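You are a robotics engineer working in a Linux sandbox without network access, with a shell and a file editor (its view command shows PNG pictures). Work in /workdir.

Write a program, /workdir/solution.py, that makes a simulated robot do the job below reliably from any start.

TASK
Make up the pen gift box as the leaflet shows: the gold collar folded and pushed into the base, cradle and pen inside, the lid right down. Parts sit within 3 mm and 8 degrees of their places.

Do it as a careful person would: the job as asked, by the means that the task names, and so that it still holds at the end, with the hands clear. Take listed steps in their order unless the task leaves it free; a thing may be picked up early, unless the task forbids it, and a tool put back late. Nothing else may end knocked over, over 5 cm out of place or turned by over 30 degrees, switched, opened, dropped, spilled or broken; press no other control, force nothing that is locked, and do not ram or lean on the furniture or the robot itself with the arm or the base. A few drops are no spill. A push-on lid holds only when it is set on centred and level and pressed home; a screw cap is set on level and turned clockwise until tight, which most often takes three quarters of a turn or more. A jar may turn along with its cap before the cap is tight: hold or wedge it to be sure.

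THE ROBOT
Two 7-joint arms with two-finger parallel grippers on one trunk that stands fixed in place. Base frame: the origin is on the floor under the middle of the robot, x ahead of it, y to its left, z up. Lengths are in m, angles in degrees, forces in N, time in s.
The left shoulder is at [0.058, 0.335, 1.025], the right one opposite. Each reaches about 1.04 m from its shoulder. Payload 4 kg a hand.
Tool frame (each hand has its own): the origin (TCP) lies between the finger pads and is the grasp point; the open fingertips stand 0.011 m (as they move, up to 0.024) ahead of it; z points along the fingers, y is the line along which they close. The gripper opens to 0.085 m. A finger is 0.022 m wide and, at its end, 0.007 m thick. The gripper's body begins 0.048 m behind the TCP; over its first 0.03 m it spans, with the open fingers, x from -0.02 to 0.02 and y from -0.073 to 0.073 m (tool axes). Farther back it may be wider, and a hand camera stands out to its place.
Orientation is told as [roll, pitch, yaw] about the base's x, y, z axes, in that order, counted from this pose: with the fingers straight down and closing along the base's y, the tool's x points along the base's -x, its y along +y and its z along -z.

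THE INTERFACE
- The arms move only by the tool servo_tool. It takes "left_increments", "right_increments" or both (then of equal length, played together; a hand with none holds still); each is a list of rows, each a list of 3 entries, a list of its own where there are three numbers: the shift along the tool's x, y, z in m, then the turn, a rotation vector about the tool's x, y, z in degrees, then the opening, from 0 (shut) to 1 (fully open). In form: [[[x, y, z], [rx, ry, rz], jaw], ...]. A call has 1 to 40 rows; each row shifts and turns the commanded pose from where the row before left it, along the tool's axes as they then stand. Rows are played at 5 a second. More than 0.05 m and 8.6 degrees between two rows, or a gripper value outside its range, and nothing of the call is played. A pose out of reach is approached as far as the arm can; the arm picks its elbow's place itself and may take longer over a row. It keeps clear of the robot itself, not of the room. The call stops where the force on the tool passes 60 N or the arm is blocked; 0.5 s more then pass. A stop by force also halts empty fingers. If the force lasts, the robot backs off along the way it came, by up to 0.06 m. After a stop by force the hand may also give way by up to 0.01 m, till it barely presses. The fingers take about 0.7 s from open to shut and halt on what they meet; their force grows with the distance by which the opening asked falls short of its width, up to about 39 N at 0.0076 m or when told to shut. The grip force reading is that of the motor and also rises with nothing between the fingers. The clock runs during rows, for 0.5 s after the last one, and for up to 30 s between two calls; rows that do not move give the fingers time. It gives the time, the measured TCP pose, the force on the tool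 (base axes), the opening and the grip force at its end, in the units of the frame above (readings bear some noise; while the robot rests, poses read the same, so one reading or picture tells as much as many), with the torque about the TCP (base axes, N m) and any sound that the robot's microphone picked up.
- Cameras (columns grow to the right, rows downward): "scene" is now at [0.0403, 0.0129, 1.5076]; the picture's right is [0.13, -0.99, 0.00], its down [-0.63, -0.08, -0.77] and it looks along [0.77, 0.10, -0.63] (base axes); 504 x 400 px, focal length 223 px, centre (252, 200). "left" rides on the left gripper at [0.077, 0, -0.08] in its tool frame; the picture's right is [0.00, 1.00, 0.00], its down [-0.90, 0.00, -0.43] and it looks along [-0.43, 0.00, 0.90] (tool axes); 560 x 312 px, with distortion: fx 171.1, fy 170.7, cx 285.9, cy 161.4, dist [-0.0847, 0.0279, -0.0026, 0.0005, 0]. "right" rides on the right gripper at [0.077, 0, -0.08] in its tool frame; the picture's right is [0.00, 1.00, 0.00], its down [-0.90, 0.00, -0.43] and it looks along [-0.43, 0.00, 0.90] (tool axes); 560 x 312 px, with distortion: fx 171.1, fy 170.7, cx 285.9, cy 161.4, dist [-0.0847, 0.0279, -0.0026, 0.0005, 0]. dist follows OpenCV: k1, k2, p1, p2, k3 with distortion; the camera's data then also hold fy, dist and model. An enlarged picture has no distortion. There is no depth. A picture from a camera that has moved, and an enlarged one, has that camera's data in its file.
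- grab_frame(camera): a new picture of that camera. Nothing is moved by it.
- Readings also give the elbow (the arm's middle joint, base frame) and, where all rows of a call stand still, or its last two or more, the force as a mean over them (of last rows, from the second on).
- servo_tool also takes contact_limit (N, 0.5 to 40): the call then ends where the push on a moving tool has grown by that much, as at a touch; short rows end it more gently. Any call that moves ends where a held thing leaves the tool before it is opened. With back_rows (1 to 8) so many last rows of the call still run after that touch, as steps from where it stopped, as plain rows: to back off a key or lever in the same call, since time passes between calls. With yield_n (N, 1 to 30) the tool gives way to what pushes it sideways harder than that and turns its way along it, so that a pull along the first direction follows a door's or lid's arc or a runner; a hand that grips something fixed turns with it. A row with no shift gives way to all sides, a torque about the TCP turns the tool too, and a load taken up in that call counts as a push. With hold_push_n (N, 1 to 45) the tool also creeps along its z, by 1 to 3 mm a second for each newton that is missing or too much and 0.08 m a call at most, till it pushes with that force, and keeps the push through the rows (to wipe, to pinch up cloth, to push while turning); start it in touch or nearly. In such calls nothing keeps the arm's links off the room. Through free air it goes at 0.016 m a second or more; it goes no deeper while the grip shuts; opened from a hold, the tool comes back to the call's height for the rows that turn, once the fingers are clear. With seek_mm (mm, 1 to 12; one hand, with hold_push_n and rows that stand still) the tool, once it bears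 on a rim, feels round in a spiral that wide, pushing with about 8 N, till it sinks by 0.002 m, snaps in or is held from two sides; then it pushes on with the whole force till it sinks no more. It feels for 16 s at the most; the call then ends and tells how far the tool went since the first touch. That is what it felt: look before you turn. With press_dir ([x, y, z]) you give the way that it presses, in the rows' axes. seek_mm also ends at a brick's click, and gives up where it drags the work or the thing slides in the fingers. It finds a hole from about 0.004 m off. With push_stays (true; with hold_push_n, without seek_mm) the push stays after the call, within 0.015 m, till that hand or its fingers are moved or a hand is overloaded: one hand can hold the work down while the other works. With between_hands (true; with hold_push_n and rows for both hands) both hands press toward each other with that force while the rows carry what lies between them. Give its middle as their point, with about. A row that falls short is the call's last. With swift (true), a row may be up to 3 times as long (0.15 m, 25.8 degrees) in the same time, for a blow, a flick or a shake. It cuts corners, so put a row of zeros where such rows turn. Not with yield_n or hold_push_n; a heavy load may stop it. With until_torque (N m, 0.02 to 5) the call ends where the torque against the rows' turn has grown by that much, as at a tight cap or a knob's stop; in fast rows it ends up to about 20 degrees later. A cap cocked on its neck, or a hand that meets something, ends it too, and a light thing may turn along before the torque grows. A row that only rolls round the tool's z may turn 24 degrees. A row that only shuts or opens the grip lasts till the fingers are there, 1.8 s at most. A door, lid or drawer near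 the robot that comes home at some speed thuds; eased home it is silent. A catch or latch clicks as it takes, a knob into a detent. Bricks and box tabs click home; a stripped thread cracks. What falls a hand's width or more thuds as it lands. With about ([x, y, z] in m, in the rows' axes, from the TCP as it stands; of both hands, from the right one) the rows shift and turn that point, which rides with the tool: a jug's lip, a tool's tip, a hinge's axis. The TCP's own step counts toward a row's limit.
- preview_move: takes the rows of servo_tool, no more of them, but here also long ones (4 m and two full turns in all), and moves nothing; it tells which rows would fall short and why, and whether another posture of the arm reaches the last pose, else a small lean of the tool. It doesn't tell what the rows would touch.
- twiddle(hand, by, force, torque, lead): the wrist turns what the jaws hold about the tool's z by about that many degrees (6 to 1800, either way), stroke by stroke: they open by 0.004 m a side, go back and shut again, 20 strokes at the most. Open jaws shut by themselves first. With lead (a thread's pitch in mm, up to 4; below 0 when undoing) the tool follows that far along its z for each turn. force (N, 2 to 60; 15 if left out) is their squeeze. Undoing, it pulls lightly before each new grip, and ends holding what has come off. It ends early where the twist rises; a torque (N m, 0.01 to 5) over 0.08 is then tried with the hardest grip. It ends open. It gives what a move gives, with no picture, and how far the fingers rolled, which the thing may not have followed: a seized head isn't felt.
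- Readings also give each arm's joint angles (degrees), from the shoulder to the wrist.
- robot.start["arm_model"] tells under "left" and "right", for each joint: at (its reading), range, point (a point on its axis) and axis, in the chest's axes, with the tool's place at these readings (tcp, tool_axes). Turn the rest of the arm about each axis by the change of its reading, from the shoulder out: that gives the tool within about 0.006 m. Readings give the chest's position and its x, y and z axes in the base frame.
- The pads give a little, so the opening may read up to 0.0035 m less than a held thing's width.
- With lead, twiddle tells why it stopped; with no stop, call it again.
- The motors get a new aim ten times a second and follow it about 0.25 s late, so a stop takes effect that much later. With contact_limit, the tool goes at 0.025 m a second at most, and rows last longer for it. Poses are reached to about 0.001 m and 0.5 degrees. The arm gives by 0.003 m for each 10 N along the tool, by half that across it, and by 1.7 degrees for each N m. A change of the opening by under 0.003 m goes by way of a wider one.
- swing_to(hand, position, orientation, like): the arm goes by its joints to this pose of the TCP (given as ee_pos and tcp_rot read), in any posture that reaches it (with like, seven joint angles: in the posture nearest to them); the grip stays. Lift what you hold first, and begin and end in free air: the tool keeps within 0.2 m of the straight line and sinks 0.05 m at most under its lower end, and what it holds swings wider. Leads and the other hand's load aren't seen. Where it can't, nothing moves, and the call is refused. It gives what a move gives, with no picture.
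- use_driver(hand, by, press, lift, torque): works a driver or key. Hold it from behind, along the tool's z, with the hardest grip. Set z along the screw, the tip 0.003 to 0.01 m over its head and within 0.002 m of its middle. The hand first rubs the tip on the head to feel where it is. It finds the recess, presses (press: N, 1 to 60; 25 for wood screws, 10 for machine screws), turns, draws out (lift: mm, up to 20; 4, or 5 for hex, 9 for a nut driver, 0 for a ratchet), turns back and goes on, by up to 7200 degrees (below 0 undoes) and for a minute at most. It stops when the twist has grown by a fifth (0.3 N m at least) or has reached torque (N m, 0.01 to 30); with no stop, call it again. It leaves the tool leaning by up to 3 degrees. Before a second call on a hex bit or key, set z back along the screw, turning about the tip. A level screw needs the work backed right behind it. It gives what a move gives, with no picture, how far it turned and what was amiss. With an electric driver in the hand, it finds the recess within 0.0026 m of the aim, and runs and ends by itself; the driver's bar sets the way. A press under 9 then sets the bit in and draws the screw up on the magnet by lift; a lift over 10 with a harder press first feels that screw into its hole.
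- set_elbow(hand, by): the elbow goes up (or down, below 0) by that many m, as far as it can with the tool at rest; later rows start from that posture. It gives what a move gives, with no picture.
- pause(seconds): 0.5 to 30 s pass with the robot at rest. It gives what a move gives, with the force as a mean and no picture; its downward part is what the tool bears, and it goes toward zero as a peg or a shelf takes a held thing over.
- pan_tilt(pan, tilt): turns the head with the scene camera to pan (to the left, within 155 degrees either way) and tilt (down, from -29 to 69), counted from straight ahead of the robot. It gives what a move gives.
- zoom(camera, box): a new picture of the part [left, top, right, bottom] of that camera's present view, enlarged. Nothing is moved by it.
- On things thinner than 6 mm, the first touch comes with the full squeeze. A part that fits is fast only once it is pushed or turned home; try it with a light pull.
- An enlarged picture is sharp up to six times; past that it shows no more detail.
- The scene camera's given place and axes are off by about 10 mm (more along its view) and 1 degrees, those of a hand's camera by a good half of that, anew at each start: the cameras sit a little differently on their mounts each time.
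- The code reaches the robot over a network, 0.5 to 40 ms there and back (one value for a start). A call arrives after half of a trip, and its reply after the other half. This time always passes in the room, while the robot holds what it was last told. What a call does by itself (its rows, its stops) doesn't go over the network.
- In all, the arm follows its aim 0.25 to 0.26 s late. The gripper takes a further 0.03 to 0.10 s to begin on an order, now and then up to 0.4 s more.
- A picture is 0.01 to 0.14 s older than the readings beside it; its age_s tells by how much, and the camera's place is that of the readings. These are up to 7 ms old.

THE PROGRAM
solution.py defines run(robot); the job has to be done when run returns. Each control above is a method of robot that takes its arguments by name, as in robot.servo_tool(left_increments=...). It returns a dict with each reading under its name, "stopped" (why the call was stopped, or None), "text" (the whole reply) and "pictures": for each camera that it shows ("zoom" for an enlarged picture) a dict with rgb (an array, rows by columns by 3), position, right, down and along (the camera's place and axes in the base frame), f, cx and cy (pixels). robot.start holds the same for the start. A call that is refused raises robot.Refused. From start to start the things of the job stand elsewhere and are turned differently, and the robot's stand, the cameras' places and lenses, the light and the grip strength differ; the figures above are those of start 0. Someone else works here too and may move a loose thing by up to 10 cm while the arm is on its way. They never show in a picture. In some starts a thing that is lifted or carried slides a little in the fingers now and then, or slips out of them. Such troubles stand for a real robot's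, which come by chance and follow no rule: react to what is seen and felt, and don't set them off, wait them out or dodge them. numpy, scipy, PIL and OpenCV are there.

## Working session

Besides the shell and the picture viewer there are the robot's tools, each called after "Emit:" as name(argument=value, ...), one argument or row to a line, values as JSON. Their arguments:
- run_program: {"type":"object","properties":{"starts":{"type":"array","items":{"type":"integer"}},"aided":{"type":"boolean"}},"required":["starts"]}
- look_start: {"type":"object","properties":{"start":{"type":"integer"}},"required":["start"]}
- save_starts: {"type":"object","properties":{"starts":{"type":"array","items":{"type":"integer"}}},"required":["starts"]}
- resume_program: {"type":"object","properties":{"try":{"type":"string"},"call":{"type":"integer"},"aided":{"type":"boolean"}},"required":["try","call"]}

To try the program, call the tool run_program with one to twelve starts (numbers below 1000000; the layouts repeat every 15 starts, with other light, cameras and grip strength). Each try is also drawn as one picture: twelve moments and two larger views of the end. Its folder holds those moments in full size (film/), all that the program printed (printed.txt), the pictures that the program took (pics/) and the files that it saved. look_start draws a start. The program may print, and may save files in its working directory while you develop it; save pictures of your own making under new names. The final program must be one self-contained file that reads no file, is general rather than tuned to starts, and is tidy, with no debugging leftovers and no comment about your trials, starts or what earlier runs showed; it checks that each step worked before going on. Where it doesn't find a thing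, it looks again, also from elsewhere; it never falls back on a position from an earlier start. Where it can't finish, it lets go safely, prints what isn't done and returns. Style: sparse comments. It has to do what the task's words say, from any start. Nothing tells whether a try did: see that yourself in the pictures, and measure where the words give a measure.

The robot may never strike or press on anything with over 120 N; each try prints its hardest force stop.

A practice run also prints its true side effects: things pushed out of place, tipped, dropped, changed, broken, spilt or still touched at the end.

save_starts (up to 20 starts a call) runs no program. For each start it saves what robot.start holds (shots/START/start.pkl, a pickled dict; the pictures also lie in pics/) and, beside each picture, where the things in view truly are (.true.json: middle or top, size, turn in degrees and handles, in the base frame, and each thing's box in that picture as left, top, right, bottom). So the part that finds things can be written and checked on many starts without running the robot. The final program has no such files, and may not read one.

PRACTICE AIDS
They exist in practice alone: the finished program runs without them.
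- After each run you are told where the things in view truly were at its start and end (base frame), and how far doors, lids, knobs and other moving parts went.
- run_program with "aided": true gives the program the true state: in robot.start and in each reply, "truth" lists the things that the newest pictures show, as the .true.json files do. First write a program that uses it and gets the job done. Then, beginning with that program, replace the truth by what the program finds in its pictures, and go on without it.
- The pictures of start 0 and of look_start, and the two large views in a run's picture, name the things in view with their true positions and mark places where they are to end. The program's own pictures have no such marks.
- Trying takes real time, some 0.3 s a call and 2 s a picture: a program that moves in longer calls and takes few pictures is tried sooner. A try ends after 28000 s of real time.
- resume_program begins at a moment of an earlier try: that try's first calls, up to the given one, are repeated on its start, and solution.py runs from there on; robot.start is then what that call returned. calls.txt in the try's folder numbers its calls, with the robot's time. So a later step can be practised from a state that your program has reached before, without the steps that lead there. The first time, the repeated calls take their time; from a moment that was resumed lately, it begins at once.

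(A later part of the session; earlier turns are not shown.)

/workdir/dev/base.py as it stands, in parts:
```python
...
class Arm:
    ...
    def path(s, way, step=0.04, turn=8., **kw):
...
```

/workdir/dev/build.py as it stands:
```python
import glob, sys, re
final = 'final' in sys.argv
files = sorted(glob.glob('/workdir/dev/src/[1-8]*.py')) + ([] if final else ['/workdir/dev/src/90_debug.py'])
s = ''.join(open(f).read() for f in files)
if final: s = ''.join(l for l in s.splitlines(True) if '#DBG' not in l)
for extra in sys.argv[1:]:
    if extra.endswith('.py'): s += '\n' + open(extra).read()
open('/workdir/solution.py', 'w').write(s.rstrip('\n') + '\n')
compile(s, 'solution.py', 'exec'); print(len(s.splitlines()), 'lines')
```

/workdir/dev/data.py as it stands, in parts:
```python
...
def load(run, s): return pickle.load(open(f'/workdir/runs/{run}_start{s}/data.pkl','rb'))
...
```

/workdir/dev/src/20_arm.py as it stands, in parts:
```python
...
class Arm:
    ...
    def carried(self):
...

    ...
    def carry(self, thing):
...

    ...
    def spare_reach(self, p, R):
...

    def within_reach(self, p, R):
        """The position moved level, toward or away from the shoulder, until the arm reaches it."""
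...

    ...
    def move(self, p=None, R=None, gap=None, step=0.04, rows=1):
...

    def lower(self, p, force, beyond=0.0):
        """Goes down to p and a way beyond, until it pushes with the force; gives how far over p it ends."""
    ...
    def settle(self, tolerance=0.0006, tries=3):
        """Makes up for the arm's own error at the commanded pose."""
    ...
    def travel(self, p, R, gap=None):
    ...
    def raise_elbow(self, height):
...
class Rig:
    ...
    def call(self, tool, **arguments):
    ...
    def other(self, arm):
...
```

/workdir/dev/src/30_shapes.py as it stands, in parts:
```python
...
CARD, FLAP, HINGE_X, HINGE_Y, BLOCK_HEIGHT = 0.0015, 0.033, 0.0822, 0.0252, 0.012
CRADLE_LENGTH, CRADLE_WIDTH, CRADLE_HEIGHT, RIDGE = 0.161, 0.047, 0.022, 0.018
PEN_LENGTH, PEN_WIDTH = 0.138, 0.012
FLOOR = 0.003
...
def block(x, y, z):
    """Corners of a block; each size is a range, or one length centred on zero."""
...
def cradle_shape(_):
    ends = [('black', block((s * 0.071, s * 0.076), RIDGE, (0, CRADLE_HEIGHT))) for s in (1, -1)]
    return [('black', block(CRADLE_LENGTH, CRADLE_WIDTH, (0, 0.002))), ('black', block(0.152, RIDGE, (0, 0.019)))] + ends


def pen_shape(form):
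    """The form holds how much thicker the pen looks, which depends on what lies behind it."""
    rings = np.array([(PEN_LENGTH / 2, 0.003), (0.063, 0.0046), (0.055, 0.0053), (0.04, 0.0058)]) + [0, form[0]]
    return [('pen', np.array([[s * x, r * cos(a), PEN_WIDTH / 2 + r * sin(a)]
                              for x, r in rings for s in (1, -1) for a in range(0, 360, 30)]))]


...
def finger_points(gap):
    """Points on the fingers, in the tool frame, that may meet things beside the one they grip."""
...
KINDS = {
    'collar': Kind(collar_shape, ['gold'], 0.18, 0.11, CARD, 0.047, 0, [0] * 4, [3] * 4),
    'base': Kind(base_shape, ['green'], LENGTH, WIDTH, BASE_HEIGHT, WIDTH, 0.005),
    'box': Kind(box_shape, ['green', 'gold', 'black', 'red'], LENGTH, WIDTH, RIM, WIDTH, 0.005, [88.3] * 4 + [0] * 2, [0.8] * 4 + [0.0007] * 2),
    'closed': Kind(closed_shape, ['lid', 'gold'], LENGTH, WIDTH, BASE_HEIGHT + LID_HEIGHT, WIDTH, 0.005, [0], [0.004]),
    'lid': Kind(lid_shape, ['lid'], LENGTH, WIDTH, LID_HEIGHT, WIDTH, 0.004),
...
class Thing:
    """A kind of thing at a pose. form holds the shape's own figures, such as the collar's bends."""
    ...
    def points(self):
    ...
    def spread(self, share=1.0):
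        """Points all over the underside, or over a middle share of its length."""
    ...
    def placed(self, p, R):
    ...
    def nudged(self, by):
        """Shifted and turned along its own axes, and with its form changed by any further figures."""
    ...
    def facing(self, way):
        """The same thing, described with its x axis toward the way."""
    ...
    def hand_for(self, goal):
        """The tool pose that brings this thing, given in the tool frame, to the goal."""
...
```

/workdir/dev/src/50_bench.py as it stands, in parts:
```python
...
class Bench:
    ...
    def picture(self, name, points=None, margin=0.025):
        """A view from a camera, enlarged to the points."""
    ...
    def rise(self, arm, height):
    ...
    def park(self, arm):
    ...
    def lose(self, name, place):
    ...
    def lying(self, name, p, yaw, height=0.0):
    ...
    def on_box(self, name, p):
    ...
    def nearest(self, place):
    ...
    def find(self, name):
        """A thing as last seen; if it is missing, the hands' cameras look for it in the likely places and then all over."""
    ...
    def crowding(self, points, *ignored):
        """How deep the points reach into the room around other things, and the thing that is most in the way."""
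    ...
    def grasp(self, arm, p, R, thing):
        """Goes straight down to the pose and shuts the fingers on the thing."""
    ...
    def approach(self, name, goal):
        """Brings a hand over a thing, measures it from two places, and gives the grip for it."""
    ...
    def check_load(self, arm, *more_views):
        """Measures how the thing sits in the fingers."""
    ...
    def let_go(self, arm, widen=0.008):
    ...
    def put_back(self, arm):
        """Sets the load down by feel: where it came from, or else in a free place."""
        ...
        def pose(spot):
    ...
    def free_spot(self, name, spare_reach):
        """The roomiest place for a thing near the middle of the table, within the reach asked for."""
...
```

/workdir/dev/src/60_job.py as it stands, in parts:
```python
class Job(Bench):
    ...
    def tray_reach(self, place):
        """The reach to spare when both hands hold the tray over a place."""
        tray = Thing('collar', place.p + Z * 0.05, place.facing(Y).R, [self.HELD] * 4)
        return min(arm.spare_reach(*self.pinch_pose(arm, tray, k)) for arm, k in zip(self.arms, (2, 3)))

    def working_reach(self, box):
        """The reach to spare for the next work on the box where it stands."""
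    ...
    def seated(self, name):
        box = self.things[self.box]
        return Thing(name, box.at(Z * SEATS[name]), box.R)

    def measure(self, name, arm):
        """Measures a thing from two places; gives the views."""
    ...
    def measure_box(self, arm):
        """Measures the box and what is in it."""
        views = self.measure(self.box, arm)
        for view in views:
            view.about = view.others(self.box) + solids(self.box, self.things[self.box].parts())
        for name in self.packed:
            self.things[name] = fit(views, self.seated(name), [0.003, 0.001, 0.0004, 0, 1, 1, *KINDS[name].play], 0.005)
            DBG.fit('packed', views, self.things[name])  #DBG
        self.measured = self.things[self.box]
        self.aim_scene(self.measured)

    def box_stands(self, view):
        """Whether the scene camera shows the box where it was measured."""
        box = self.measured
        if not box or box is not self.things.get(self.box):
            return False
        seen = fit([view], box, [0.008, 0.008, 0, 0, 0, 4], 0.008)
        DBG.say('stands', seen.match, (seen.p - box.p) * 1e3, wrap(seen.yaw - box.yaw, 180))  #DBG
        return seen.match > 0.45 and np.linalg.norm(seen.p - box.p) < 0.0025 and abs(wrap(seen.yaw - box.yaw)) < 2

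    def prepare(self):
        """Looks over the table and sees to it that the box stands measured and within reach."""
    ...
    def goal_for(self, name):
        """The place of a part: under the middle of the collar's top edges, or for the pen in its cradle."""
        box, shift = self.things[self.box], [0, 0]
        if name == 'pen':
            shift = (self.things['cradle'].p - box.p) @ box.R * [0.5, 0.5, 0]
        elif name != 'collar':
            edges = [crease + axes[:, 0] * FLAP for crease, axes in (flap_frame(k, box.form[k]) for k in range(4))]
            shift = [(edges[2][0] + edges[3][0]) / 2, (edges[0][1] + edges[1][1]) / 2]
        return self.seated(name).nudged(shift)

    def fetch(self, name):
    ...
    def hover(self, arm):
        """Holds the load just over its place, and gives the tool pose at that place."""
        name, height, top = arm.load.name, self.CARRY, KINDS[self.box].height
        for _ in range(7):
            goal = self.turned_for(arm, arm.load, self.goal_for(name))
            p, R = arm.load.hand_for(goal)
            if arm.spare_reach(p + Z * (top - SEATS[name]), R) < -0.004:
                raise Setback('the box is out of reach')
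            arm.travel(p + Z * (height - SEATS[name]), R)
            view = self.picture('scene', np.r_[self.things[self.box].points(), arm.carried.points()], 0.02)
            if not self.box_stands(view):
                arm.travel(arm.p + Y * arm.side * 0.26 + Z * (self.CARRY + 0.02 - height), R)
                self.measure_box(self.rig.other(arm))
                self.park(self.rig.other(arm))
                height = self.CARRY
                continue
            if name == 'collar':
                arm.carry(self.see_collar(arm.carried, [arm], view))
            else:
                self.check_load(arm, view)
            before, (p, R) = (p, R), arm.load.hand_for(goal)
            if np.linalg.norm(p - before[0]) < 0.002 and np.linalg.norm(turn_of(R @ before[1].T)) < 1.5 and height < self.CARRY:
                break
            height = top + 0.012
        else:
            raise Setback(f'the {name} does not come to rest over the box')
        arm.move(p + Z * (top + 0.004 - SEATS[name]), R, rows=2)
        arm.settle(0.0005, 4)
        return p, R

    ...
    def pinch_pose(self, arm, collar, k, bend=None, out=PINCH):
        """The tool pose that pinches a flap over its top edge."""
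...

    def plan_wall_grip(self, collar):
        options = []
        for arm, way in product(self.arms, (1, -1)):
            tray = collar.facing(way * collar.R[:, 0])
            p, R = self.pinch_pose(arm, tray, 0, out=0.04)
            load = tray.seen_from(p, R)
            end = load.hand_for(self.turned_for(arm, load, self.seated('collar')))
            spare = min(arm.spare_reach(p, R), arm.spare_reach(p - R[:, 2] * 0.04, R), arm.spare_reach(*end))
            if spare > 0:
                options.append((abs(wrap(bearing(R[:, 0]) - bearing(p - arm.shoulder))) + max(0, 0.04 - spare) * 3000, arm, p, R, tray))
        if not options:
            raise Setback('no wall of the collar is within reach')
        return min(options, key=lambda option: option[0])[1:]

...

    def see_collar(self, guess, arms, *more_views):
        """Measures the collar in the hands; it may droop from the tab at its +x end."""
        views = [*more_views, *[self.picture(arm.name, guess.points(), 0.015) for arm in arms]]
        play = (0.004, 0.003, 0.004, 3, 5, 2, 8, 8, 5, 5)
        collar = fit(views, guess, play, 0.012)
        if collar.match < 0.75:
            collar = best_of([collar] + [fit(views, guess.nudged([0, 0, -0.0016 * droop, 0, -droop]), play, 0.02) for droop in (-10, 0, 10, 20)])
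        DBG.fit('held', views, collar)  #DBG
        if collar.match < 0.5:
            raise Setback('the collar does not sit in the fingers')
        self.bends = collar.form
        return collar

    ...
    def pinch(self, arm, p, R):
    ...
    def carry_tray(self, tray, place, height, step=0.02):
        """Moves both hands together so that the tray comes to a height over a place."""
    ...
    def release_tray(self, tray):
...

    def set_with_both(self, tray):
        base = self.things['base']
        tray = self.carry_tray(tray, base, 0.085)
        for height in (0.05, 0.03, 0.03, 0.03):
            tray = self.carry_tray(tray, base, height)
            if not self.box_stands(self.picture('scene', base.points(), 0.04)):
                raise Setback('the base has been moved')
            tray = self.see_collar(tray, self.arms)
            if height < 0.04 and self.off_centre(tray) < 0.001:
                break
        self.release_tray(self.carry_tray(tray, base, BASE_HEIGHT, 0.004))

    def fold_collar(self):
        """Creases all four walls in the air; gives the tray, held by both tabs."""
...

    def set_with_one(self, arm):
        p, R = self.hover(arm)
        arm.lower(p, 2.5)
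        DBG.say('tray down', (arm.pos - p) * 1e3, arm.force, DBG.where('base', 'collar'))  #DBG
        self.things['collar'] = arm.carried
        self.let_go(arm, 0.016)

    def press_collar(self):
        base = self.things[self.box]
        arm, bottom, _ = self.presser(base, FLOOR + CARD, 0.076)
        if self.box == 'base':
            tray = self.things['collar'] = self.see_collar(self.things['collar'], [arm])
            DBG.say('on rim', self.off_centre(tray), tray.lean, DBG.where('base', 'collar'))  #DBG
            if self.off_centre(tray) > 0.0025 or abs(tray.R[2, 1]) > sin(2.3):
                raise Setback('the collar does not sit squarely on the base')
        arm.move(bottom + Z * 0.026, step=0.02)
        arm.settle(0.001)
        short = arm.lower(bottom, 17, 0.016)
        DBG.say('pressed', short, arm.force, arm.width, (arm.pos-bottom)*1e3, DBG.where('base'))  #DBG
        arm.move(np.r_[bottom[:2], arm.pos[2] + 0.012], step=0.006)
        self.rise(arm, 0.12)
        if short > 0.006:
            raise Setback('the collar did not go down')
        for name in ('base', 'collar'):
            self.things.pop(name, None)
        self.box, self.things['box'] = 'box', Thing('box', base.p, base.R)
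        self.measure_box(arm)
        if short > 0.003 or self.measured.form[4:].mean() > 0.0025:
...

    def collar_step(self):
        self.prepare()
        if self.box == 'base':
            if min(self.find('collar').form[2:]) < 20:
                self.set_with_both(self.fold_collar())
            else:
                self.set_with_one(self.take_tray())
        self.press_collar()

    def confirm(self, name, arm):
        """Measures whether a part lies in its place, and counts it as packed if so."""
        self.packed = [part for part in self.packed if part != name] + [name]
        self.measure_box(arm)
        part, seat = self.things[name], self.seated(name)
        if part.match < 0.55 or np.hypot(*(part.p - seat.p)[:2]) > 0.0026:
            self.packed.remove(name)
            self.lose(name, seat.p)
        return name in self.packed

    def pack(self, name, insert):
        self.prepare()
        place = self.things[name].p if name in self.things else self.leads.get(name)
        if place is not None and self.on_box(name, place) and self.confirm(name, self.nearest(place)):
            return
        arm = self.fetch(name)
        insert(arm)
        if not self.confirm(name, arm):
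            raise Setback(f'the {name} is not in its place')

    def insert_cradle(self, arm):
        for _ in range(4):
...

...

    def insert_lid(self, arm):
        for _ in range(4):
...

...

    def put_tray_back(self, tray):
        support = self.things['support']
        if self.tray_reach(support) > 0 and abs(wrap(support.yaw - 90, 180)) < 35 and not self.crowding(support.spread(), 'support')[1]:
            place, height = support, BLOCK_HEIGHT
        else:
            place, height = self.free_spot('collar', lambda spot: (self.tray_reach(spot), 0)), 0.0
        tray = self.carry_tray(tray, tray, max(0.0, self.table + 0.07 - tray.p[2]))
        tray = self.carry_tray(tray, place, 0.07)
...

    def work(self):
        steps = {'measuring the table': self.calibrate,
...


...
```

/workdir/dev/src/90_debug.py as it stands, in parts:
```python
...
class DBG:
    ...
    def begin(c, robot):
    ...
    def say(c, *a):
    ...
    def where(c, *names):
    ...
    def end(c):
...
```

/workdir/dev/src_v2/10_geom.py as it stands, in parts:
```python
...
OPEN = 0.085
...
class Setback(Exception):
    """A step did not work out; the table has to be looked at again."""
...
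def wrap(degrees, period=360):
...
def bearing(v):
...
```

```bash
cd /workdir; cat > /tmp/e.py <<'EOF'
import sys; sys.path.insert(0, '/workdir')
from dev.ed import F
with F('30') as f:
    f.rep("[(PEN_LENGTH / 2, 0.003), (0.063, 0.0046),", "[(PEN_LENGTH / 2, 0.003), (0.0625, 0.0045),")
    f.rep("PEN_LENGTH, PEN_WIDTH = 0.138, 0.012", "PEN_LENGTH, PEN_WIDTH = 0.1364, 0.012")
    f.rep("CRADLE_LENGTH, CRADLE_WIDTH, CRADLE_HEIGHT, RIDGE = 0.161, 0.047, 0.022, 0.018", "CRADLE_LENGTH, CRADLE_WIDTH, CRADLE_HEIGHT, RIDGE, RIDGE_HEIGHT = 0.161, 0.047, 0.022, 0.018, 0.019")
    f.rep("block(0.152, RIDGE, (0, 0.019))", "block(0.152, RIDGE, (0, RIDGE_HEIGHT))")
with F('60') as f:
    f.rep("    def box_stands(self, view):", "    def box_stands(self, view, within=0.0025):")
    f.rep("np.linalg.norm(seen.p - box.p) < 0.0025 and", "np.linalg.norm(seen.p - box.p) < within and")
    f.rep("if not self.box_stands(self.picture('scene', base.points(), 0.04)):", "if not self.box_stands(self.picture('scene', base.points(), 0.04), 0.007):")
    f.rep("[0.003, 0.001, 0.0004, 0, 1, 1, *KINDS[name].play], 0.005)", "[0.003, 0.001, 0.001, 0, 2, 1, *KINDS[name].play], 0.005)")
    f.rep('''        elif name != 'collar':
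''', '''        else:
''')
    f.rep('''        box, shift = self.things[self.box], [0, 0]
''', '''        box = self.things[self.box]
''')
    f.rep('''            if name == 'collar':
                arm.carry(self.see_collar(arm.carried, [arm], view))
            else:
                self.check_load(arm, view)
''', '''            self.check_load(arm, view)
''')
    f.sub("    def plan_wall_grip(self, collar):", "    def see_collar", '''    def tray_place(self):
        """A place where both hands reach the creased collar: on its block if that will do."""
        support = self.things['support']
        place = self.lying('collar', support.p, support.yaw, BLOCK_HEIGHT)
        if self.tray_reach(place) > 0.01 and not self.crowding(place.spread(), 'support', 'collar')[1]:
            return place
        return self.free_spot('collar', lambda spot: (self.tray_reach(spot) - 0.01, 0))

    def plan_wall_grip(self, collar, place):
        options = []
        for arm, way in product(self.arms, (1, -1)):
            tray = collar.facing(way * collar.R[:, 0])
            poses = [self.pinch_pose(arm, at, 0, tray.form[0], 0.04) for at in (tray, place.facing(Y))]
            spare = min(arm.spare_reach(p + lift, R) for p, R in poses for lift in (0, Z * 0.05 - R[:, 2] * 0.04))
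            if spare > 0:
                p, R = poses[0]
                options.append((abs(wrap(bearing(R[:, 0]) - bearing(p - arm.shoulder))) + max(0, 0.04 - spare) * 3000, arm, p, R, tray))
        if not options:
            raise Setback('no wall of the collar is within reach')
        return min(options, key=lambda option: option[0])[1:]

    def line_up(self, arm, p, R):
        """Brings the fingers in front of a flap that is to be pinched at this pose."""
        self.rise(arm, 0.1)
        arm.travel(p - R[:, 2] * 0.04 + Z * 0.05, R, 0.016)
        arm.raise_elbow(self.table + 0.4)
        arm.move(p - R[:, 2] * 0.04, R)

    def shift_tray(self):
        """Moves the creased collar by a long wall to where both hands reach it."""
        place = self.tray_place()
        arm, p, R, tray = self.plan_wall_grip(self.things['collar'], place)
        self.park(self.rig.other(arm))
        self.line_up(arm, p, R)
        self.pinch(arm, p, R)
        arm.carry(tray)
        arm.origin = place
        del self.things['collar']
        arm.move(arm.within_reach(p + Z * 0.05, R), step=0.012)
        arm.carry(self.see_collar(arm.carried, [arm]))
        self.put_back(arm)

    def take_tray(self):
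        """Pinches both tabs of the creased collar where it lies; gives the tray."""
        for _ in range(3):
            self.measure('collar', self.nearest(self.things['collar'].p))
            tray = self.things['collar'].facing(Y)
            poses = {arm: self.pinch_pose(arm, tray, k, out=0.04) for arm, k in zip(self.arms, (2, 3))}
            fingers = np.vstack([p + finger_points(0.016) @ R.T for p, R in poses.values()])
            if self.tray_reach(tray) > 0 and tray.lean < 6 and not self.crowding(fingers, 'collar', 'support')[1]:
                break
            self.shift_tray()
        else:
            raise Setback('the collar does not come within reach of both hands')
        for arm in self.arms:
            self.line_up(arm, *poses[arm])
        for arm in self.arms:
            self.pinch(arm, *poses[arm])
        del self.things['collar']
        return self.carry_tray(tray, tray, 0.05, 0.012)

''')
    f.rep('''        """The reach to spare when both hands hold the tray over a place."""
        tray = Thing('collar', place.p + Z * 0.05, place.facing(Y).R, [self.HELD] * 4)
''', '''        """The reach to spare when both hands hold the tray over a place."""
        if abs(wrap(place.yaw - 90, 180)) > 35:
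            return -1.0
        tray = Thing('collar', place.p + Z * 0.05, place.facing(Y).R, [self.HELD] * 4)
''')
    f.sub("    def set_with_one(self, arm):", "    def press_collar", "")
    f.rep('''            if min(self.find('collar').form[2:]) < 20:
                self.set_with_both(self.fold_collar())
            else:
                self.set_with_one(self.take_tray())
''', '''            self.set_tray(self.fold_collar() if min(self.find('collar').form[2:]) < 20 else self.take_tray())
''')
    f.rep("def set_with_both(self, tray):", "def set_tray(self, tray):")
    f.sub("    def put_tray_back(self, tray):", "    def work(self):", '''    def put_tray_back(self, tray):
        place = self.tray_place()
        tray = self.carry_tray(tray, tray, max(0.0, self.table + 0.07 - tray.p[2]))
        tray = self.carry_tray(tray, place, 0.06)
        self.release_tray(self.carry_tray(tray, place, 0.004, 0.008))

''')
    f.sub("    def confirm(self, name, arm):", "    def insert_cradle", '''    def confirm(self, name, arm):
        """Measures whether a part lies in its place, and counts it as packed if so."""
        self.packed = [part for part in self.packed if part != name] + [name]
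        self.measure_box(arm)
        part, seat = self.things[name], self.seated(name)
        if part.match < 0.55 or part.lean > 1.5 or np.hypot(*(part.p - seat.p)[:2]) > 0.0026:
            self.packed.remove(name)
            self.lose(name, seat.p)
        return name in self.packed

    def pack(self, name, insert):
        self.prepare()
        place = self.things[name].p if name in self.things else self.leads.get(name)
        if place is not None and self.on_box(name, place) and self.confirm(name, self.nearest(place)):
            return
        if not self.confirm(name, insert()):
            raise Setback(f'the {name} is not in its place')

''')
    f.sub("    def insert_cradle(self, arm):", "    def insert_lid", '''    def insert_cradle(self):
        arm = self.fetch('cradle')
        for _ in range(4):
            p, R = self.hover(arm)
            short = arm.lower(p, 8, 0.008)
            DBG.say('cradle down', (arm.pos - p) * 1e3, arm.force)  #DBG
            if short < 0.008:
                self.let_go(arm, 0.0033)
                return arm
            arm.move(p + Z * self.CARRY, step=0.015)
        raise Setback('the cradle does not go in')

    def over_ridge(self, p, R):
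        """The position raised until the fingertips clear the cradle, which would cling to them."""
        lowest = (p + finger_points(PEN_WIDTH) @ R.T)[:, 2].min()
        return p + Z * max(0.0, self.seated('cradle').p[2] + RIDGE_HEIGHT + 0.0015 - lowest)

    def slide_pen(self):
        """Draws a pen that lies too far along the cradle to the middle of it."""
        goal = self.goal_for('pen')
        _, arm, p, R, _, _ = self.approach('pen', goal)
        pen, p = self.things['pen'], self.over_ridge(p, R)
        arm.travel(p + Z * 0.025, R, PEN_WIDTH + 0.004)
        self.grasp(arm, p, R, pen)
        arm.move(arm.p + (goal.p - pen.p) * [1, 1, 0], rows=3)
        return arm

    def insert_pen(self):
        off = (self.find('pen').p - self.seated('pen').p) @ self.things[self.box].R
        if all(np.abs(off) < (0.012, 0.004, 0.007)):
            arm = self.slide_pen()
        else:
            arm = self.fetch('pen')
            p, R = self.hover(arm)
            p = self.over_ridge(p, R)
            arm.move(p + Z * 0.004, rows=3)
            arm.settle(0.0005)
            if arm.lower(p, 2.5) > 0.0015:
                arm.move(arm.pos + Z * 0.002, rows=2)
            DBG.say('pen down', (arm.pos - p) * 1e3, arm.force, DBG.where('pen', 'cradle'))  #DBG
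        self.let_go(arm, 0.0033)
        return arm

''')
EOF
python3 /tmp/e.py; grep -n "def put_back" -A18 dev/src/50_bench.py | head -3; python3 dev/build.py
```

```text
354:    def put_back(self, arm):
355-        """Sets the load down by feel: where it came from, or else in a free place."""
356-        name, origin = arm.load.name, arm.origin
1763 lines
```

```bash
cd /workdir; cat > /tmp/e.py <<'EOF'
import sys; sys.path.insert(0, '/workdir')
from dev.ed import F
with F('60') as f:
    f.rep('''            self.pinch(arm, *poses[arm])
        del self.things['collar']
''', '''            self.pinch(arm, *poses[arm])
            arm.origin = tray
        del self.things['collar']
''')
EOF
python3 /tmp/e.py; cat > dev/faults.py <<'EOF'
LAYOUT = {(0.816, -0.023): 12, (0.783, 0.039): 7, (0.817, 0.106): 1, (0.856, 0.149): 2, (0.816, 0.15): 4, (0.81, 0.165): 11, (0.801, -0.074): 14, (0.832, 0.013): 3}
class Faulty(Job):
    faults = set(); stop_after = None
    def once(self, name):
        if name in self.faults:
            self.faults.remove(name); DBG.say('FAULT', name); return True
    def drop(self, *arms):
        for gaps in ([a.width + 0.012 for a in arms], [a.gap for a in arms]):
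            with suppress(Exception):
                self.rig.call('servo_tool', **{a.name + '_increments': [[[0, 0, 0], [0, 0, 0], min(1, g / OPEN)]] * 5 for a, g in zip(arms, gaps)})
        DBG.say('dropped', DBG.where('base', 'collar', 'cradle', 'pen', 'lid'))
        raise Setback('the held thing left the tool')
    def set_tray(self, tray):
        if self.once('putback'): raise Setback('injected')
        if self.once('traydrop'):
            base = self.things['base']
            self.carry_tray(tray, tray.placed((tray.p + base.p) / 2 * [1, 1, 0] + Z * self.table, tray.R), 0.08); self.drop(*self.arms)
        if self.once('onetab'):
            self.carry_tray(tray, self.things['base'], 0.085); self.drop(self.rig.left)
        super().set_tray(tray)
    def carry_tray(self, tray, place, height, step=0.02):
        if step == 0.004 and self.once('offcentre'): place = place.nudged([0.001, 0.004])
        return super().carry_tray(tray, place, height, step)
    def take_blank(self):
        arm = super().take_blank()
        if self.once('flatdrop'):
            spot = self.free_spot('collar', lambda s: (1, 0))
            p, R = arm.load.hand_for(spot.facing(arm.carried.R[:, 0])); arm.travel(p + Z * 0.06, R); self.drop(arm)
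        return arm
    def present(self, holder, station):
        if self.once('stationdrop') or (self.bends[:2].max() > 40 and self.once('halfdrop')): self.drop(holder)
        return super().present(holder, station)
    def check_load(self, arm, *views):
        if views and self.once(arm.load.name + 'drop'): self.drop(arm)
        super().check_load(arm, *views)
    def hover(self, arm):
        p, R = super().hover(arm)
        if self.once(arm.load.name + 'low'): self.drop(arm)
        if self.once(arm.load.name + 'off'):
            p = p + self.things[self.box].R[:, 0] * 0.004; arm.move(arm.p + self.things[self.box].R[:, 0] * 0.004)
        return p, R
    def lid_step(self):
        if self.stop_after != 'pen': super().lid_step()
def run(robot):
    DBG.begin(robot)
    job = Faulty(robot)
    job.faults = set(PLAN[LAYOUT[tuple(DBG.T['pen box base']['centre'][:2])]])
    job.work()
    DBG.end()
EOF
cat > dev/plan.py <<'EOF'
PLAN = {7: ['putback', 'penoff'], 1: ['offcentre', 'cradlelow'], 4: ['flatdrop', 'lidlow'], 11: ['traydrop', 'penlow'], 14: ['halfdrop', 'cradledrop'], 3: ['stationdrop', 'liddrop']}
EOF
python3 dev/build.py dev/faults.py dev/plan.py
```

```text
1816 lines
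```

Emit:
run_program(
  starts=[22,16,19,26,29,18],
  aided=true,
)

```text
start 22: the program ran to its end; ended at 684 s after 507 calls; force stops 0; side effects: none; picture: runs/030_start22/film.png
truly, at the start (base frame, m): pen box base middle [0.783, 0.039, 0.752], turned -86.0 degrees; gold card collar middle [0.637, -0.064, 0.753], turned -80.0 degrees; velvet pen cradle middle [0.756, 0.229, 0.751], turned -119.0 degrees; lacquer pen middle [0.594, -0.321, 0.749], turned -17.0 degrees; pen box lid middle [0.843, -0.19, 0.75], turned -99.0 degrees; gold card collar left wall middle [0.62, 0.033, 0.753], turned to -0.0 degrees (shut 90.0, open 0.0); gold card collar front wall middle [0.596, -0.071, 0.753], turned to -0.0 degrees (shut 90.0, open 0.0); gold card collar back wall middle [0.679, -0.056, 0.753], turned to -0.0 degrees (shut 90.0, open 0.0); pen rest middle [0.634, -0.32, 0.745], turned -82.0 degrees; gold card collar right wall middle [0.655, -0.161, 0.753], turned to -0.0 degrees (shut 90.0, open 0.0)
truly, at the end (base frame, m): pen box base middle [0.596, 0.247, 0.752], turned -89.0 degrees; gold card collar middle [0.596, 0.247, 0.744], turned -89.0 degrees; velvet pen cradle middle [0.597, 0.246, 0.755], turned 91.0 degrees; lacquer pen middle [0.597, 0.247, 0.767], turned 91.0 degrees; pen box lid middle [0.597, 0.247, 0.774], turned -89.0 degrees; gold card collar left wall middle [0.595, 0.33, 0.76], turned to 88.9 degrees (shut 90.0, open 0.0); pen rest middle [0.634, -0.32, 0.745], turned -82.0 degrees; gold card collar front wall middle [0.571, 0.247, 0.76], turned to 89.4 degrees (shut 90.0, open 0.0); gold card collar back wall middle [0.622, 0.247, 0.76], turned to 88.5 degrees (shut 90.0, open 0.0); gold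 card collar right wall middle [0.598, 0.164, 0.76], turned to 89.2 degrees (shut 90.0, open 0.0)
truly, parts that move: gold card collar left wall turns from 90 (shut) to 0 (open) degrees: -0 at the start, -4 to 99.6 on the way, 88.9 at the end; gold card collar front wall turns from 90 (shut) to 0 (open) degrees: -0 at the start, -0 to 89.9 on the way, 89.4 at the end; gold card collar back wall turns from 90 (shut) to 0 (open) degrees: -0 at the start, -0 to 88.7 on the way, 88.5 at the end; gold card collar right wall turns from 90 (shut) to 0 (open) degrees: -0 at the start, -4.5 to 105.7 on the way, 89.2 at the end
collar: injected
collar: right hand out of reach, approached as far as the arm can
pen: the pen is not in its place
pen: the pen is not in its place
lid: the fingers missed the lid
lid: the lid sits askew in the fingers
The gift box is made up.

start 16: the program ran to its end; ended at 469 s after 354 calls; force stops 0; side effects: none; picture: runs/030_start16/film.png
truly, at the start (base frame, m): pen box base middle [0.817, 0.106, 0.752], turned 122.0 degrees; gold card collar middle [0.658, 0.16, 0.753], turned -80.0 degrees; velvet pen cradle middle [0.771, 0.315, 0.751], turned -175.0 degrees; lacquer pen middle [0.764, -0.237, 0.746], turned -12.0 degrees; pen box lid middle [0.715, -0.032, 0.75], turned 177.0 degrees; pen rest middle [0.65, -0.2, 0.745], turned -90.0 degrees; gold card collar left wall middle [0.641, 0.258, 0.753], turned to -0.0 degrees (shut 90.0, open 0.0); gold card collar front wall middle [0.617, 0.153, 0.753], turned to -0.0 degrees (shut 90.0, open 0.0); gold card collar back wall middle [0.699, 0.168, 0.753], turned to -0.0 degrees (shut 90.0, open 0.0); gold card collar right wall middle [0.675, 0.063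, 0.753], turned to -0.0 degrees (shut 90.0, open 0.0)
truly, at the end (base frame, m): pen box base middle [0.583, -0.09, 0.752], turned 90.0 degrees; gold card collar middle [0.583, -0.09, 0.744], turned -90.0 degrees; velvet pen cradle middle [0.583, -0.091, 0.755], turned 91.0 degrees; lacquer pen middle [0.583, -0.089, 0.767], turned 91.0 degrees; pen box lid middle [0.583, -0.091, 0.774], turned 90.0 degrees; gold card collar right wall middle [0.583, -0.173, 0.76], turned to 87.4 degrees (shut 90.0, open 0.0); pen rest middle [0.65, -0.2, 0.745], turned -90.0 degrees
truly, parts that move: gold card collar left wall turns from 90 (shut) to 0 (open) degrees: -0 at the start, -3.7 to 95.8 on the way, 91.1 at the end; gold card collar front wall turns from 90 (shut) to 0 (open) degrees: -0 at the start, -0 to 89.3 on the way, 89.2 at the end; gold card collar back wall turns from 90 (shut) to 0 (open) degrees: -0 at the start, -0.1 to 89.1 on the way, 88.8 at the end; gold card collar right wall turns from 90 (shut) to 0 (open) degrees: -0 at the start, -4.6 to 87.4 on the way, 87.4 at the end
cradle: the held thing left the tool
The gift box is made up.

start 19: the program ran to its end; ended at 323 s after 202 calls; force stops 0; side effects: none; picture: runs/030_start19/film.png
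truly, at the start (base frame, m): pen box base middle [0.816, 0.15, 0.752], turned -13.0 degrees; gold card collar middle [0.649, 0.148, 0.753], turned -86.0 degrees; velvet pen cradle middle [0.737, 0.351, 0.751], turned -135.0 degrees; lacquer pen middle [0.628, -0.245, 0.746], turned -38.0 degrees; pen box lid middle [0.781, -0.043, 0.75], turned 50.0 degrees; gold card collar left wall middle [0.642, 0.246, 0.753], turned to -0.0 degrees (shut 90.0, open 0.0); gold card collar front wall middle [0.608, 0.145, 0.753], turned to -0.0 degrees (shut 90.0, open 0.0); gold card collar back wall middle [0.691, 0.151, 0.753], turned to -0.0 degrees (shut 90.0, open 0.0); pen rest middle [0.63, -0.131, 0.745], turned -104.0 degrees; gold card collar right wall middle [0.657, 0.049, 0.753], turned to -0.0 degrees (shut 90.0, open 0.0)
truly, at the end (base frame, m): pen box base middle [0.583, -0.044, 0.752], turned -105.0 degrees; gold card collar middle [0.599, -0.023, 0.765], turned -90.0 degrees; velvet pen cradle middle [0.737, 0.351, 0.751], turned -135.0 degrees; lacquer pen middle [0.63, -0.243, 0.746], turned -39.0 degrees; pen box lid middle [0.781, -0.043, 0.75], turned 50.0 degrees
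truly, parts that move: gold card collar left wall turns from 90 (shut) to 0 (open) degrees: -0 at the start, -3.6 to 0.8 on the way, 0.8 at the end; gold card collar front wall turns from 90 (shut) to 0 (open) degrees: -0 at the start, -0 to -0 on the way, 0 at the end; gold card collar back wall turns from 90 (shut) to 0 (open) degrees: -0 at the start, -0 to -0 on the way, 0 at the end; gold card collar right wall turns from 90 (shut) to 0 (open) degrees: -0 at the start, -3.6 to 1 on the way, -0.8 at the end
collar: the held thing left the tool
collar: the collar has slipped out
collar: the base is nowhere to be seen
collar: the base is nowhere to be seen
collar: the base is nowhere to be seen
Not done: collar, cradle, pen, lid

start 26: the program ran to its end; ended at 500 s after 377 calls; force stops 0; side effects: none; picture: runs/030_start26/film.png
truly, at the start (base frame, m): pen box base middle [0.81, 0.165, 0.752], turned 12.0 degrees; gold card collar middle [0.626, 0.116, 0.753], turned -110.0 degrees; velvet pen cradle middle [0.741, 0.269, 0.751], turned -179.0 degrees; lacquer pen middle [0.623, -0.018, 0.746], turned 10.0 degrees; pen box lid middle [0.759, -0.014, 0.75], turned 76.0 degrees; gold card collar right wall middle [0.593, 0.023, 0.753], turned to -0.0 degrees (shut 90.0, open 0.0); gold card collar left wall middle [0.659, 0.209, 0.753], turned to -0.0 degrees (shut 90.0, open 0.0); pen rest middle [0.65, -0.15, 0.745], turned -90.0 degrees; gold card collar front wall middle [0.587, 0.13, 0.753], turned to -0.0 degrees (shut 90.0, open 0.0); gold card collar back wall middle [0.665, 0.102, 0.753], turned to -0.0 degrees (shut 90.0, open 0.0)
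truly, at the end (base frame, m): pen box base middle [0.566, -0.151, 0.752], turned -90.0 degrees; gold card collar middle [0.566, -0.151, 0.744], turned -90.0 degrees; velvet pen cradle middle [0.566, -0.151, 0.755], turned 90.0 degrees; lacquer pen middle [0.566, -0.151, 0.767], turned 90.0 degrees; pen box lid middle [0.566, -0.15, 0.774], turned 90.0 degrees; gold card collar right wall middle [0.566, -0.233, 0.76], turned to 91.5 degrees (shut 90.0, open 0.0); gold card collar front wall middle [0.541, -0.151, 0.76], turned to 89.8 degrees (shut 90.0, open 0.0); gold card collar back wall middle [0.592, -0.151, 0.76], turned to 88.1 degrees (shut 90.0, open 0.0)
truly, parts that move: gold card collar right wall turns from 90 (shut) to 0 (open) degrees: -0 at the start, -3.6 to 96.1 on the way, 91.5 at the end; gold card collar left wall turns from 90 (shut) to 0 (open) degrees: -0 at the start, -5.8 to 87.1 on the way, 87.1 at the end; gold card collar front wall turns from 90 (shut) to 0 (open) degrees: -0 at the start, -0 to 90.2 on the way, 89.8 at the end; gold card collar back wall turns from 90 (shut) to 0 (open) degrees: -0 at the start, -0 to 88.3 on the way, 88.1 at the end
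collar: the held thing left the tool
pen: the held thing left the tool
The gift box is made up.

start 29: the program ran to its end; ended at 526 s after 394 calls; force stops 0; side effects: none; picture: runs/030_start29/film.png
truly, at the start (base frame, m): pen box base middle [0.801, -0.074, 0.752], turned 57.0 degrees; gold card collar middle [0.603, -0.003, 0.753], turned -103.0 degrees; velvet pen cradle middle [0.758, 0.21, 0.751], turned 52.0 degrees; lacquer pen middle [0.592, -0.154, 0.746], turned 13.0 degrees; pen box lid middle [0.872, -0.271, 0.75], turned 23.0 degrees; gold card collar left wall middle [0.625, 0.093, 0.753], turned to -0.0 degrees (shut 90.0, open 0.0); gold card collar front wall middle [0.562, 0.006, 0.753], turned to -0.0 degrees (shut 90.0, open 0.0); pen rest middle [0.65, -0.25, 0.745], turned -90.0 degrees; gold card collar right wall middle [0.58, -0.1, 0.753], turned to -0.0 degrees (shut 90.0, open 0.0); gold card collar back wall middle [0.643, -0.013, 0.753], turned to -0.0 degrees (shut 90.0, open 0.0)
truly, at the end (base frame, m): pen box base middle [0.585, 0.208, 0.752], turned 76.0 degrees; gold card collar middle [0.585, 0.208, 0.744], turned -104.0 degrees; velvet pen cradle middle [0.586, 0.209, 0.755], turned -104.0 degrees; lacquer pen middle [0.586, 0.209, 0.767], turned 76.0 degrees; pen box lid middle [0.585, 0.208, 0.774], turned 76.0 degrees; gold card collar left wall middle [0.605, 0.288, 0.76], turned to 90.1 degrees (shut 90.0, open 0.0); gold card collar front wall middle [0.56, 0.214, 0.76], turned to 88.4 degrees (shut 90.0, open 0.0); pen rest middle [0.65, -0.25, 0.745], turned -90.0 degrees; gold card collar back wall middle [0.61, 0.202, 0.76], turned to 89.6 degrees (shut 90.0, open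 0.0)
truly, parts that move: gold card collar left wall turns from 90 (shut) to 0 (open) degrees: -0 at the start, -3.8 to 100.5 on the way, 90.1 at the end; gold card collar front wall turns from 90 (shut) to 0 (open) degrees: -0 at the start, -0 to 88.5 on the way, 88.4 at the end; gold card collar right wall turns from 90 (shut) to 0 (open) degrees: -0 at the start, -5.3 to 88.1 on the way, 88.1 at the end; gold card collar back wall turns from 90 (shut) to 0 (open) degrees: -0 at the start, -0 to 89.9 on the way, 89.6 at the end
collar: the held thing left the tool
cradle: the held thing left the tool
lid: stopped in row 15 (right hand): the held thing left the tool; the commanded pose is now the measured one
The gift box is made up.

start 18: the program ran to its end; ended at 326 s after 205 calls; force stops 0; side effects: none; picture: runs/030_start18/film.png
truly, at the start (base frame, m): pen box base middle [0.832, 0.013, 0.752], turned 120.0 degrees; gold card collar middle [0.684, -0.04, 0.753], turned -106.0 degrees; velvet pen cradle middle [0.768, 0.298, 0.751], turned 122.0 degrees; lacquer pen middle [0.568, -0.2, 0.751], turned -85.0 degrees; pen box lid middle [0.787, -0.297, 0.75], turned 130.0 degrees; pen rest middle [0.568, -0.2, 0.745], turned -85.0 degrees; gold card collar right wall middle [0.656, -0.134, 0.753], turned to -0.0 degrees (shut 90.0, open 0.0); gold card collar front wall middle [0.644, -0.028, 0.753], turned to -0.0 degrees (shut 90.0, open 0.0); gold card collar left wall middle [0.711, 0.055, 0.753], turned to -0.0 degrees (shut 90.0, open 0.0); gold card collar back wall middle [0.724, -0.051, 0.753], turned to -0.0 degrees (shut 90.0, open 0.0)
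truly, at the end (base frame, m): pen box base middle [0.583, 0.045, 0.752], turned 75.0 degrees; gold card collar middle [0.6, -0.002, 0.765], turned -88.0 degrees; velvet pen cradle middle [0.768, 0.298, 0.751], turned 122.0 degrees; lacquer pen middle [0.568, -0.2, 0.751], turned -85.0 degrees; pen box lid middle [0.787, -0.297, 0.75], turned 130.0 degrees; pen rest middle [0.568, -0.2, 0.745], turned -85.0 degrees
truly, parts that move: gold card collar right wall turns from 90 (shut) to 0 (open) degrees: -0 at the start, -3.7 to -0 on the way, -1 at the end; gold card collar front wall turns from 90 (shut) to 0 (open) degrees: -0 at the start, -0 to -0 on the way, -0 at the end; gold card collar left wall turns from 90 (shut) to 0 (open) degrees: -0 at the start, -0 to 0.2 on the way, 0.2 at the end; gold card collar back wall turns from 90 (shut) to 0 (open) degrees: -0 at the start, -0 to -0 on the way, 0 at the end
collar: the held thing left the tool
collar: the base is nowhere to be seen
collar: the base is nowhere to be seen
collar: the base is nowhere to be seen
collar: the base is nowhere to be seen
Not done: collar, cradle, pen, lid
```

```bash
cd /workdir; S() { grep -v " scene \[\|stands\|aim" | sed 's/the held thing left the tool; the commanded pose is now the measured one/LEFT/; s/ at work:.*//; s/walls {.*}//' | cut -c1-175; }; echo 19; sed -n '/FAULT/,$p' runs/030_start19/log.txt | S | sed -n 2,16p; echo 22; sed -n '/FAULT put/,/DONE collar/p' runs/030_start22/log.txt | S | grep -v "^.*#" ; sed -n '/FAULT pen/,$p' runs/030_start22/log.txt | S | grep -v "box \|cradle packed" | head -48; echo 29; grep -B3 -A6 "row 15" runs/030_start29/log.txt | S | head -9
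```

```text
19
[89 131s] spot collar [ 772.   -240.    739.88] 90.0 score 0.0161
[91 136s] SLIDE gold card collar [103.8  -0.1  15.5] -> [101.8  -0.   51.2] tilt 4 z 0.759 w 0.0589 collar_step>fold_collar>take_blank>drop
[92 138s] dropped base[0.583, -0.044, 0.752] y-105.0 t0 collar[0.655, -0.16, 0.759] y-90.0 t4 cradle[0.737, 0.351, 0.751] y-135.0 t0 pen[0.628, -0.245, 0.746] y-38.0 t79 lid[0
[92 138s] SETBACK the held thing left the tool
[96 145s] ===== collar
[101 153s] #21 collar  right [ 655.4 -159.4  757.5] tilt [1.4 0.5] [ 1.7  0.1 -0.1 -1.1] m [0.94] err [ 0.4  0.6 -0.7] yaw 0.5 
[104 155s] #22 collar  right [ 655.8 -160.1  758.5] tilt [3.1 1.1] [ 2.1 -1.5 -0.1  0.6] m [0.98 0.98] err [ 0.8 -0.1  0.3] yaw 0.2 
[108 161s] grasp right collar width 0.0471 force 28.8 [0.6 0.7 2.8] [-0.24 -0.32  0.31]
[110 165s] SLIDE gold card collar [104.2  -0.6  12.2] -> [ 88.3  -0.8 126.1] tilt 0 z 0.765 w 0.0397 _run_code>collar_step>fold_collar>travel
[111 166s] STOP stopped in row 2 (right hand): LEFT _run_code>collar_step>fold_collar>travel
[112 169s] SETBACK the collar has slipped out
[117 178s] ===== collar
[141 221s] #26 base  right [1041.5  -50.8  739.9] tilt [-0.  0.]  m [0.12] err [458.5  -6.8  -0.1] yaw 28.9
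[144 224s] #27 base  right [754.  -78.4 739.9] tilt [-0. -0.]  m [0.28] err [171.  -34.4  -0.1] yaw -24.7
[144 224s] SETBACK the base is nowhere to be seen
22
[145 216s] FAULT putback
[145 216s] SETBACK injected
[148 223s] SLIDE gold card collar [ -0.2 -72.7  75.4] -> [ -1.7 -64.   61.9] tilt 52 z 0.858 w 0.0116 recover>put_tray_back>carry_tray>carry_tray
[149 226s] NOTE right hand out of reach, approached as far as the arm can row 1 (row 1: the arm is stretched; short by 0.0 m and 3.0 degrees) _run_code>recover>put_tray_back>r
[149 226s] SETBACK right hand out of reach, approached as far as the arm can
[150 227s] MOVED gold card collar [0.632, -0.039, 0.86] -80.0 -> [0.631, -0.031, 0.86] -80.0 tilt 46 hand 0.09 release>park>rise>move
[151 228s] MOVED gold card collar [0.631, -0.031, 0.86] -80.0 -> [0.638, -0.068, 0.808] -81.0 tilt 43 hand 0.09 recover>release>park>travel
[151 228s] STOP stopped in row 4 (right hand): LEFT recover>release>park>travel
[152 232s] MOVED gold card collar [0.638, -0.068, 0.808] -81.0 -> [0.64, -0.088, 0.753] -82.0 tilt 0 hand 0.14 recover>release>park>travel
[155 240s] ===== collar
[180 277s] pinch left 0.0016 [ 0.4 -0.4  0.4] [ 0.3 -0.3 -0.1]
[186 284s] pinch right 0.0013 [ 0.1 -1.6  0.4] [ 0.2  1.5 -0.5]
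[188 291s] SLIDE gold card collar [ -0.8 -68.5  86. ] -> [ -1.7 -67.8  83.2] tilt 1 z 0.825 w 0.0013 set_tray>set_tray>carry_tray>carry_tray
[207 312s] on rim 0.0002 0.6932 base[0.595, 0.248, 0.752] y-90.0 t0 collar[0.595, 0.248, 0.763] y-90.0 t1
[224 328s] pressed -0.0016 [-7.4  2.2 21.3] 0.0799 [-0.44  1.43 -1.61] base[0.593, 0.251, 0.752] y-90.0 t0
[225 330s] STOP stopped in row 4 (left hand): LEFT _run_code>collar_step>press_collar>move
[234 338s] DONE collar base[0.593, 0.251, 0.752] y-90.0 t0 collar[0.592, 0.252, 0.744] y-90.0 t0 cradle[0.756, 0.229, 0.751] y-119.0 t0 pen[0.594, -0.321, 0.749] y-17.0 t126 l
[312 430s] FAULT penoff
[318 436s] pen down [ 0.57 -0.49  0.53] [-1.  -0.1  0.6] pen[0.593, 0.253, 0.774] y90.0 t126 cradle[0.593, 0.251, 0.755] y90.0 t0
[319 437s] MOVED lacquer pen [0.593, 0.253, 0.774] 90.0 -> [0.593, 0.253, 0.768] 90.0 tilt 124 hand 0.02 pack>insert_pen>let_go>move
[327 446s] #53 pen packed right [593.6 253.6 761.9] tilt [ 0.4 -0. ] [0.1] m [1.   0.87] err [ 0.6  0.6 -0.1] yaw 0.3
[328 446s] SETBACK the pen is not in its place
[331 455s] ===== pen
[339 464s] #58 pen packed left [593.5 254.2 761.3] tilt [ 1.4 -0. ] [0.4] m [0.99 1.  ] err [ 0.5  1.  -0.7] yaw 0.4
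[344 469s] #59 pen  left [593.8 253.8 760.8] tilt [0.1 0. ] [0.1] m [0.94] err [ 0.8  0.8 -1.2] yaw -0.2
[344 469s] #60 pen  left [598.6 156.5 740.3] tilt [0. 0.] [0.] m 0 err [  5.6 -96.5 -21.7] yaw 0.0
[347 474s] #61 pen  left [593.2 253.5 761.4] tilt [ 0.7 -0. ] [0.5] m [0.94] err [ 0.2  0.5 -0.6] yaw 0.0
[350 476s] #62 pen  left [592.8 253.7 762.9] tilt [ 2.4 -0. ] [0.3] m [0.94 0.91] err [-0.2  0.5  0.9] yaw 0.5
[350 476s] grip pen 2.2785 gap 0.019 tilt 1.5711 at [ 1.23 -0.   23.79] None
[357 489s] grasp left pen width 0.0116 force 9.1 [-0.8  0.1 -0.3] [-0.16 -1.05  0.48]
[367 501s] #66 pen packed left [593.1 251.8 760.9] tilt [1.3 0. ] [0.4] m [1.   0.98] err [ 0.1  0.6 -1.1] yaw 0.7
[368 501s] SETBACK the pen is not in its place
[371 508s] ===== pen
[379 518s] #71 pen packed left [593.  251.7 761.4] tilt [1.5 0. ] [0.3] m [1.   0.98] err [ 0.   0.5 -0.6] yaw 0.8
[384 523s] #72 pen  left [593.4 251.5 760.9] tilt [ 0.1 -0. ] [0.1] m [0.93] err [ 0.4  0.5 -1.1] yaw 0.3
[384 523s] #73 pen  left [598.6 154.5 740.3] tilt [0. 0.] [0.] m 0 err [  5.6 -96.5 -21.7] yaw 0.0
[387 528s] #74 pen  left [592.8 251.2 761.5] tilt [ 0.5 -0. ] [0.5] m [0.92] err [-0.2  0.1 -0.5] yaw 0.4
[390 530s] #75 pen  left [592.6 251.7 762.2] tilt [ 2.4 -0. ] [0.4] m [0.96 0.93] err [-0.4  0.4  0.2] yaw 0.9
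[390 530s] grip pen 2.2755 gap 0.019 tilt 1.5561 at [ 1.23  0.   23.79] None
[395 537s] grasp left pen width 0.0116 force 17.2 [-1.1  0.4  0.2] [ 0.09 -0.81  2.15]
[405 549s] #79 pen packed left [593.7 248.6 759.9] tilt [-0.  0.] [0.3] m [1.   0.98] err [ 0.7  0.6 -1.1] yaw 0.2
[406 549s] DONE pen base[0.594, 0.248, 0.752] y-89.0 t0 collar[0.594, 0.248, 0.744] y-89.0 t0 cradle[0.593, 0.247, 0.755] y91.0 t0 pen[0.593, 0.248, 0.767] y91.0 t124 lid[0.84
[406 549s] ===== lid
[414 564s] #80 lid  right [ 843.7 -190.1  740.3] tilt [ 0. -0.]  m [0.97] err [ 0.7 -0.1  0.3] yaw 0.2
[417 566s] #81 lid  right [ 843.4 -190.4  740.2] tilt [-0.  0.]  m [1.   0.98] err [ 0.4 -0.4  0.2] yaw -0.1
[417 566s] grip lid 4.9578 gap 0.0784 tilt 42.0 at [-8.38  1.78 25.33] None
[424 576s] grasp right lid width 0.0615 force 19.1 [0.2 0.4 2.8] [ 0.28 -1.64  3.95]
[425 578s] SETBACK the fingers missed the lid
[427 583s] ===== lid
[432 590s] #82 lid  right [ 844.4 -193.   740.3] tilt [0. 0.]  m [1.] err [ 1.4 -0.   0.3] yaw 0.9
[435 592s] #83 lid  right [ 843.9 -193.1  740.2] tilt [-0. -0.]  m [1. 1.] err [ 0.9 -0.1  0.2] yaw 0.4
[435 592s] grip lid 4.527 gap 0.0784 tilt 35.0 at [-7.18  1.53 25.71] None
[440 599s] grasp right lid width 0.06 force 20.1 [-0.3  0.1  2.1] [ 1.63 -0.83  0.48]
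[443 602s] #84 lid held right [ 845.6 -194.4  796.9] tilt [ 1.2 -0.2]  m [1.] err [ 0.5 -0.6 -1.1] yaw -0.2 t0
[443 602s] SETBACK the lid sits askew in the fingers
[443 602s] spot lid [727.    30.   740.31] 90.0 score 0.0211
[453 622s] ===== lid
[458 628s] #85 lid  left [725.3  29.7 740.2] tilt [-0. -0.]  m [0.99] err [-0.7 -0.3  0.2] yaw 0.1
[461 631s] #86 lid  left [725.6  29.6 739.9] tilt [-0.  0.]  m [1.   0.98] err [-0.4 -0.4 -0.1] yaw 0.1
[461 631s] grip lid 1.8536 gap 0.072 tilt 15.0 at [ 3.31 -0.   25.01] None
[466 638s] grasp left lid width 0.0582 force 19.8 [0.7 0.  1.5] [ 0.24  0.94 -1.81]
[469 640s] #87 lid held left [727.   30.6 800. ] tilt [-0.  -0.1]  m [0.98] err [ 0.  -0.4 -1. ] yaw 0.2 t0
[473 643s] #88 lid held left [593.3 248.5 795.1] tilt [0.4 0.3]  m [0.98 0.98] err [-0.6 -0.6  0.1] yaw 0.3 t0
[477 646s] #89 lid held left [593.5 248.2 787.8] tilt [-0.3  0.5]  m [0.98 0.98] err [-0.4 -0.7 -0.2] yaw 0.4 t0
[485 656s] lid push [ 0.91 -0.14 -1.02] [-4.2  2.  15.1] [0.03 0.25 0.01]
29
[326 440s] grasp right lid width 0.0577 force 26.8 [ 0.3 -0.3  2.3] [0.68 0.96 2.24]
[329 443s] #56 lid held right [ 872.  -270.8  798. ] tilt [ 0.2 -0.1]  m [0.98] err [-0.   0.2 -1. ] yaw 0.1 t0
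[330 446s] SLIDE pen box lid [-3.3  0.1 18.1] -> [-111.   124.2   38.5] tilt 0 z 0.75 w 0.0516 insert_lid>hover>hover>travel
[330 446s] STOP stopped in row 15 (right hand): LEFT insert_lid>hover>hover>travel
[330 446s] SETBACK stopped in row 15 (right hand): LEFT
[334 454s] ===== lid
[339 461s] #58 lid  right [713.6  -8.6 739.6] tilt [ 0. -0.]  m [0.99] err [-0.4  0.4 -0.4] yaw -0.6
[342 464s] #59 lid  right [713.7  -8.7 739.5] tilt [-0.  0.]  m [0.99 0.98] err [-0.3  0.3 -0.5] yaw -0.7
[342 464s] grip lid 1.5827 gap 0.072 tilt 15.0 at [-3.31 -0.   25.01] None
```

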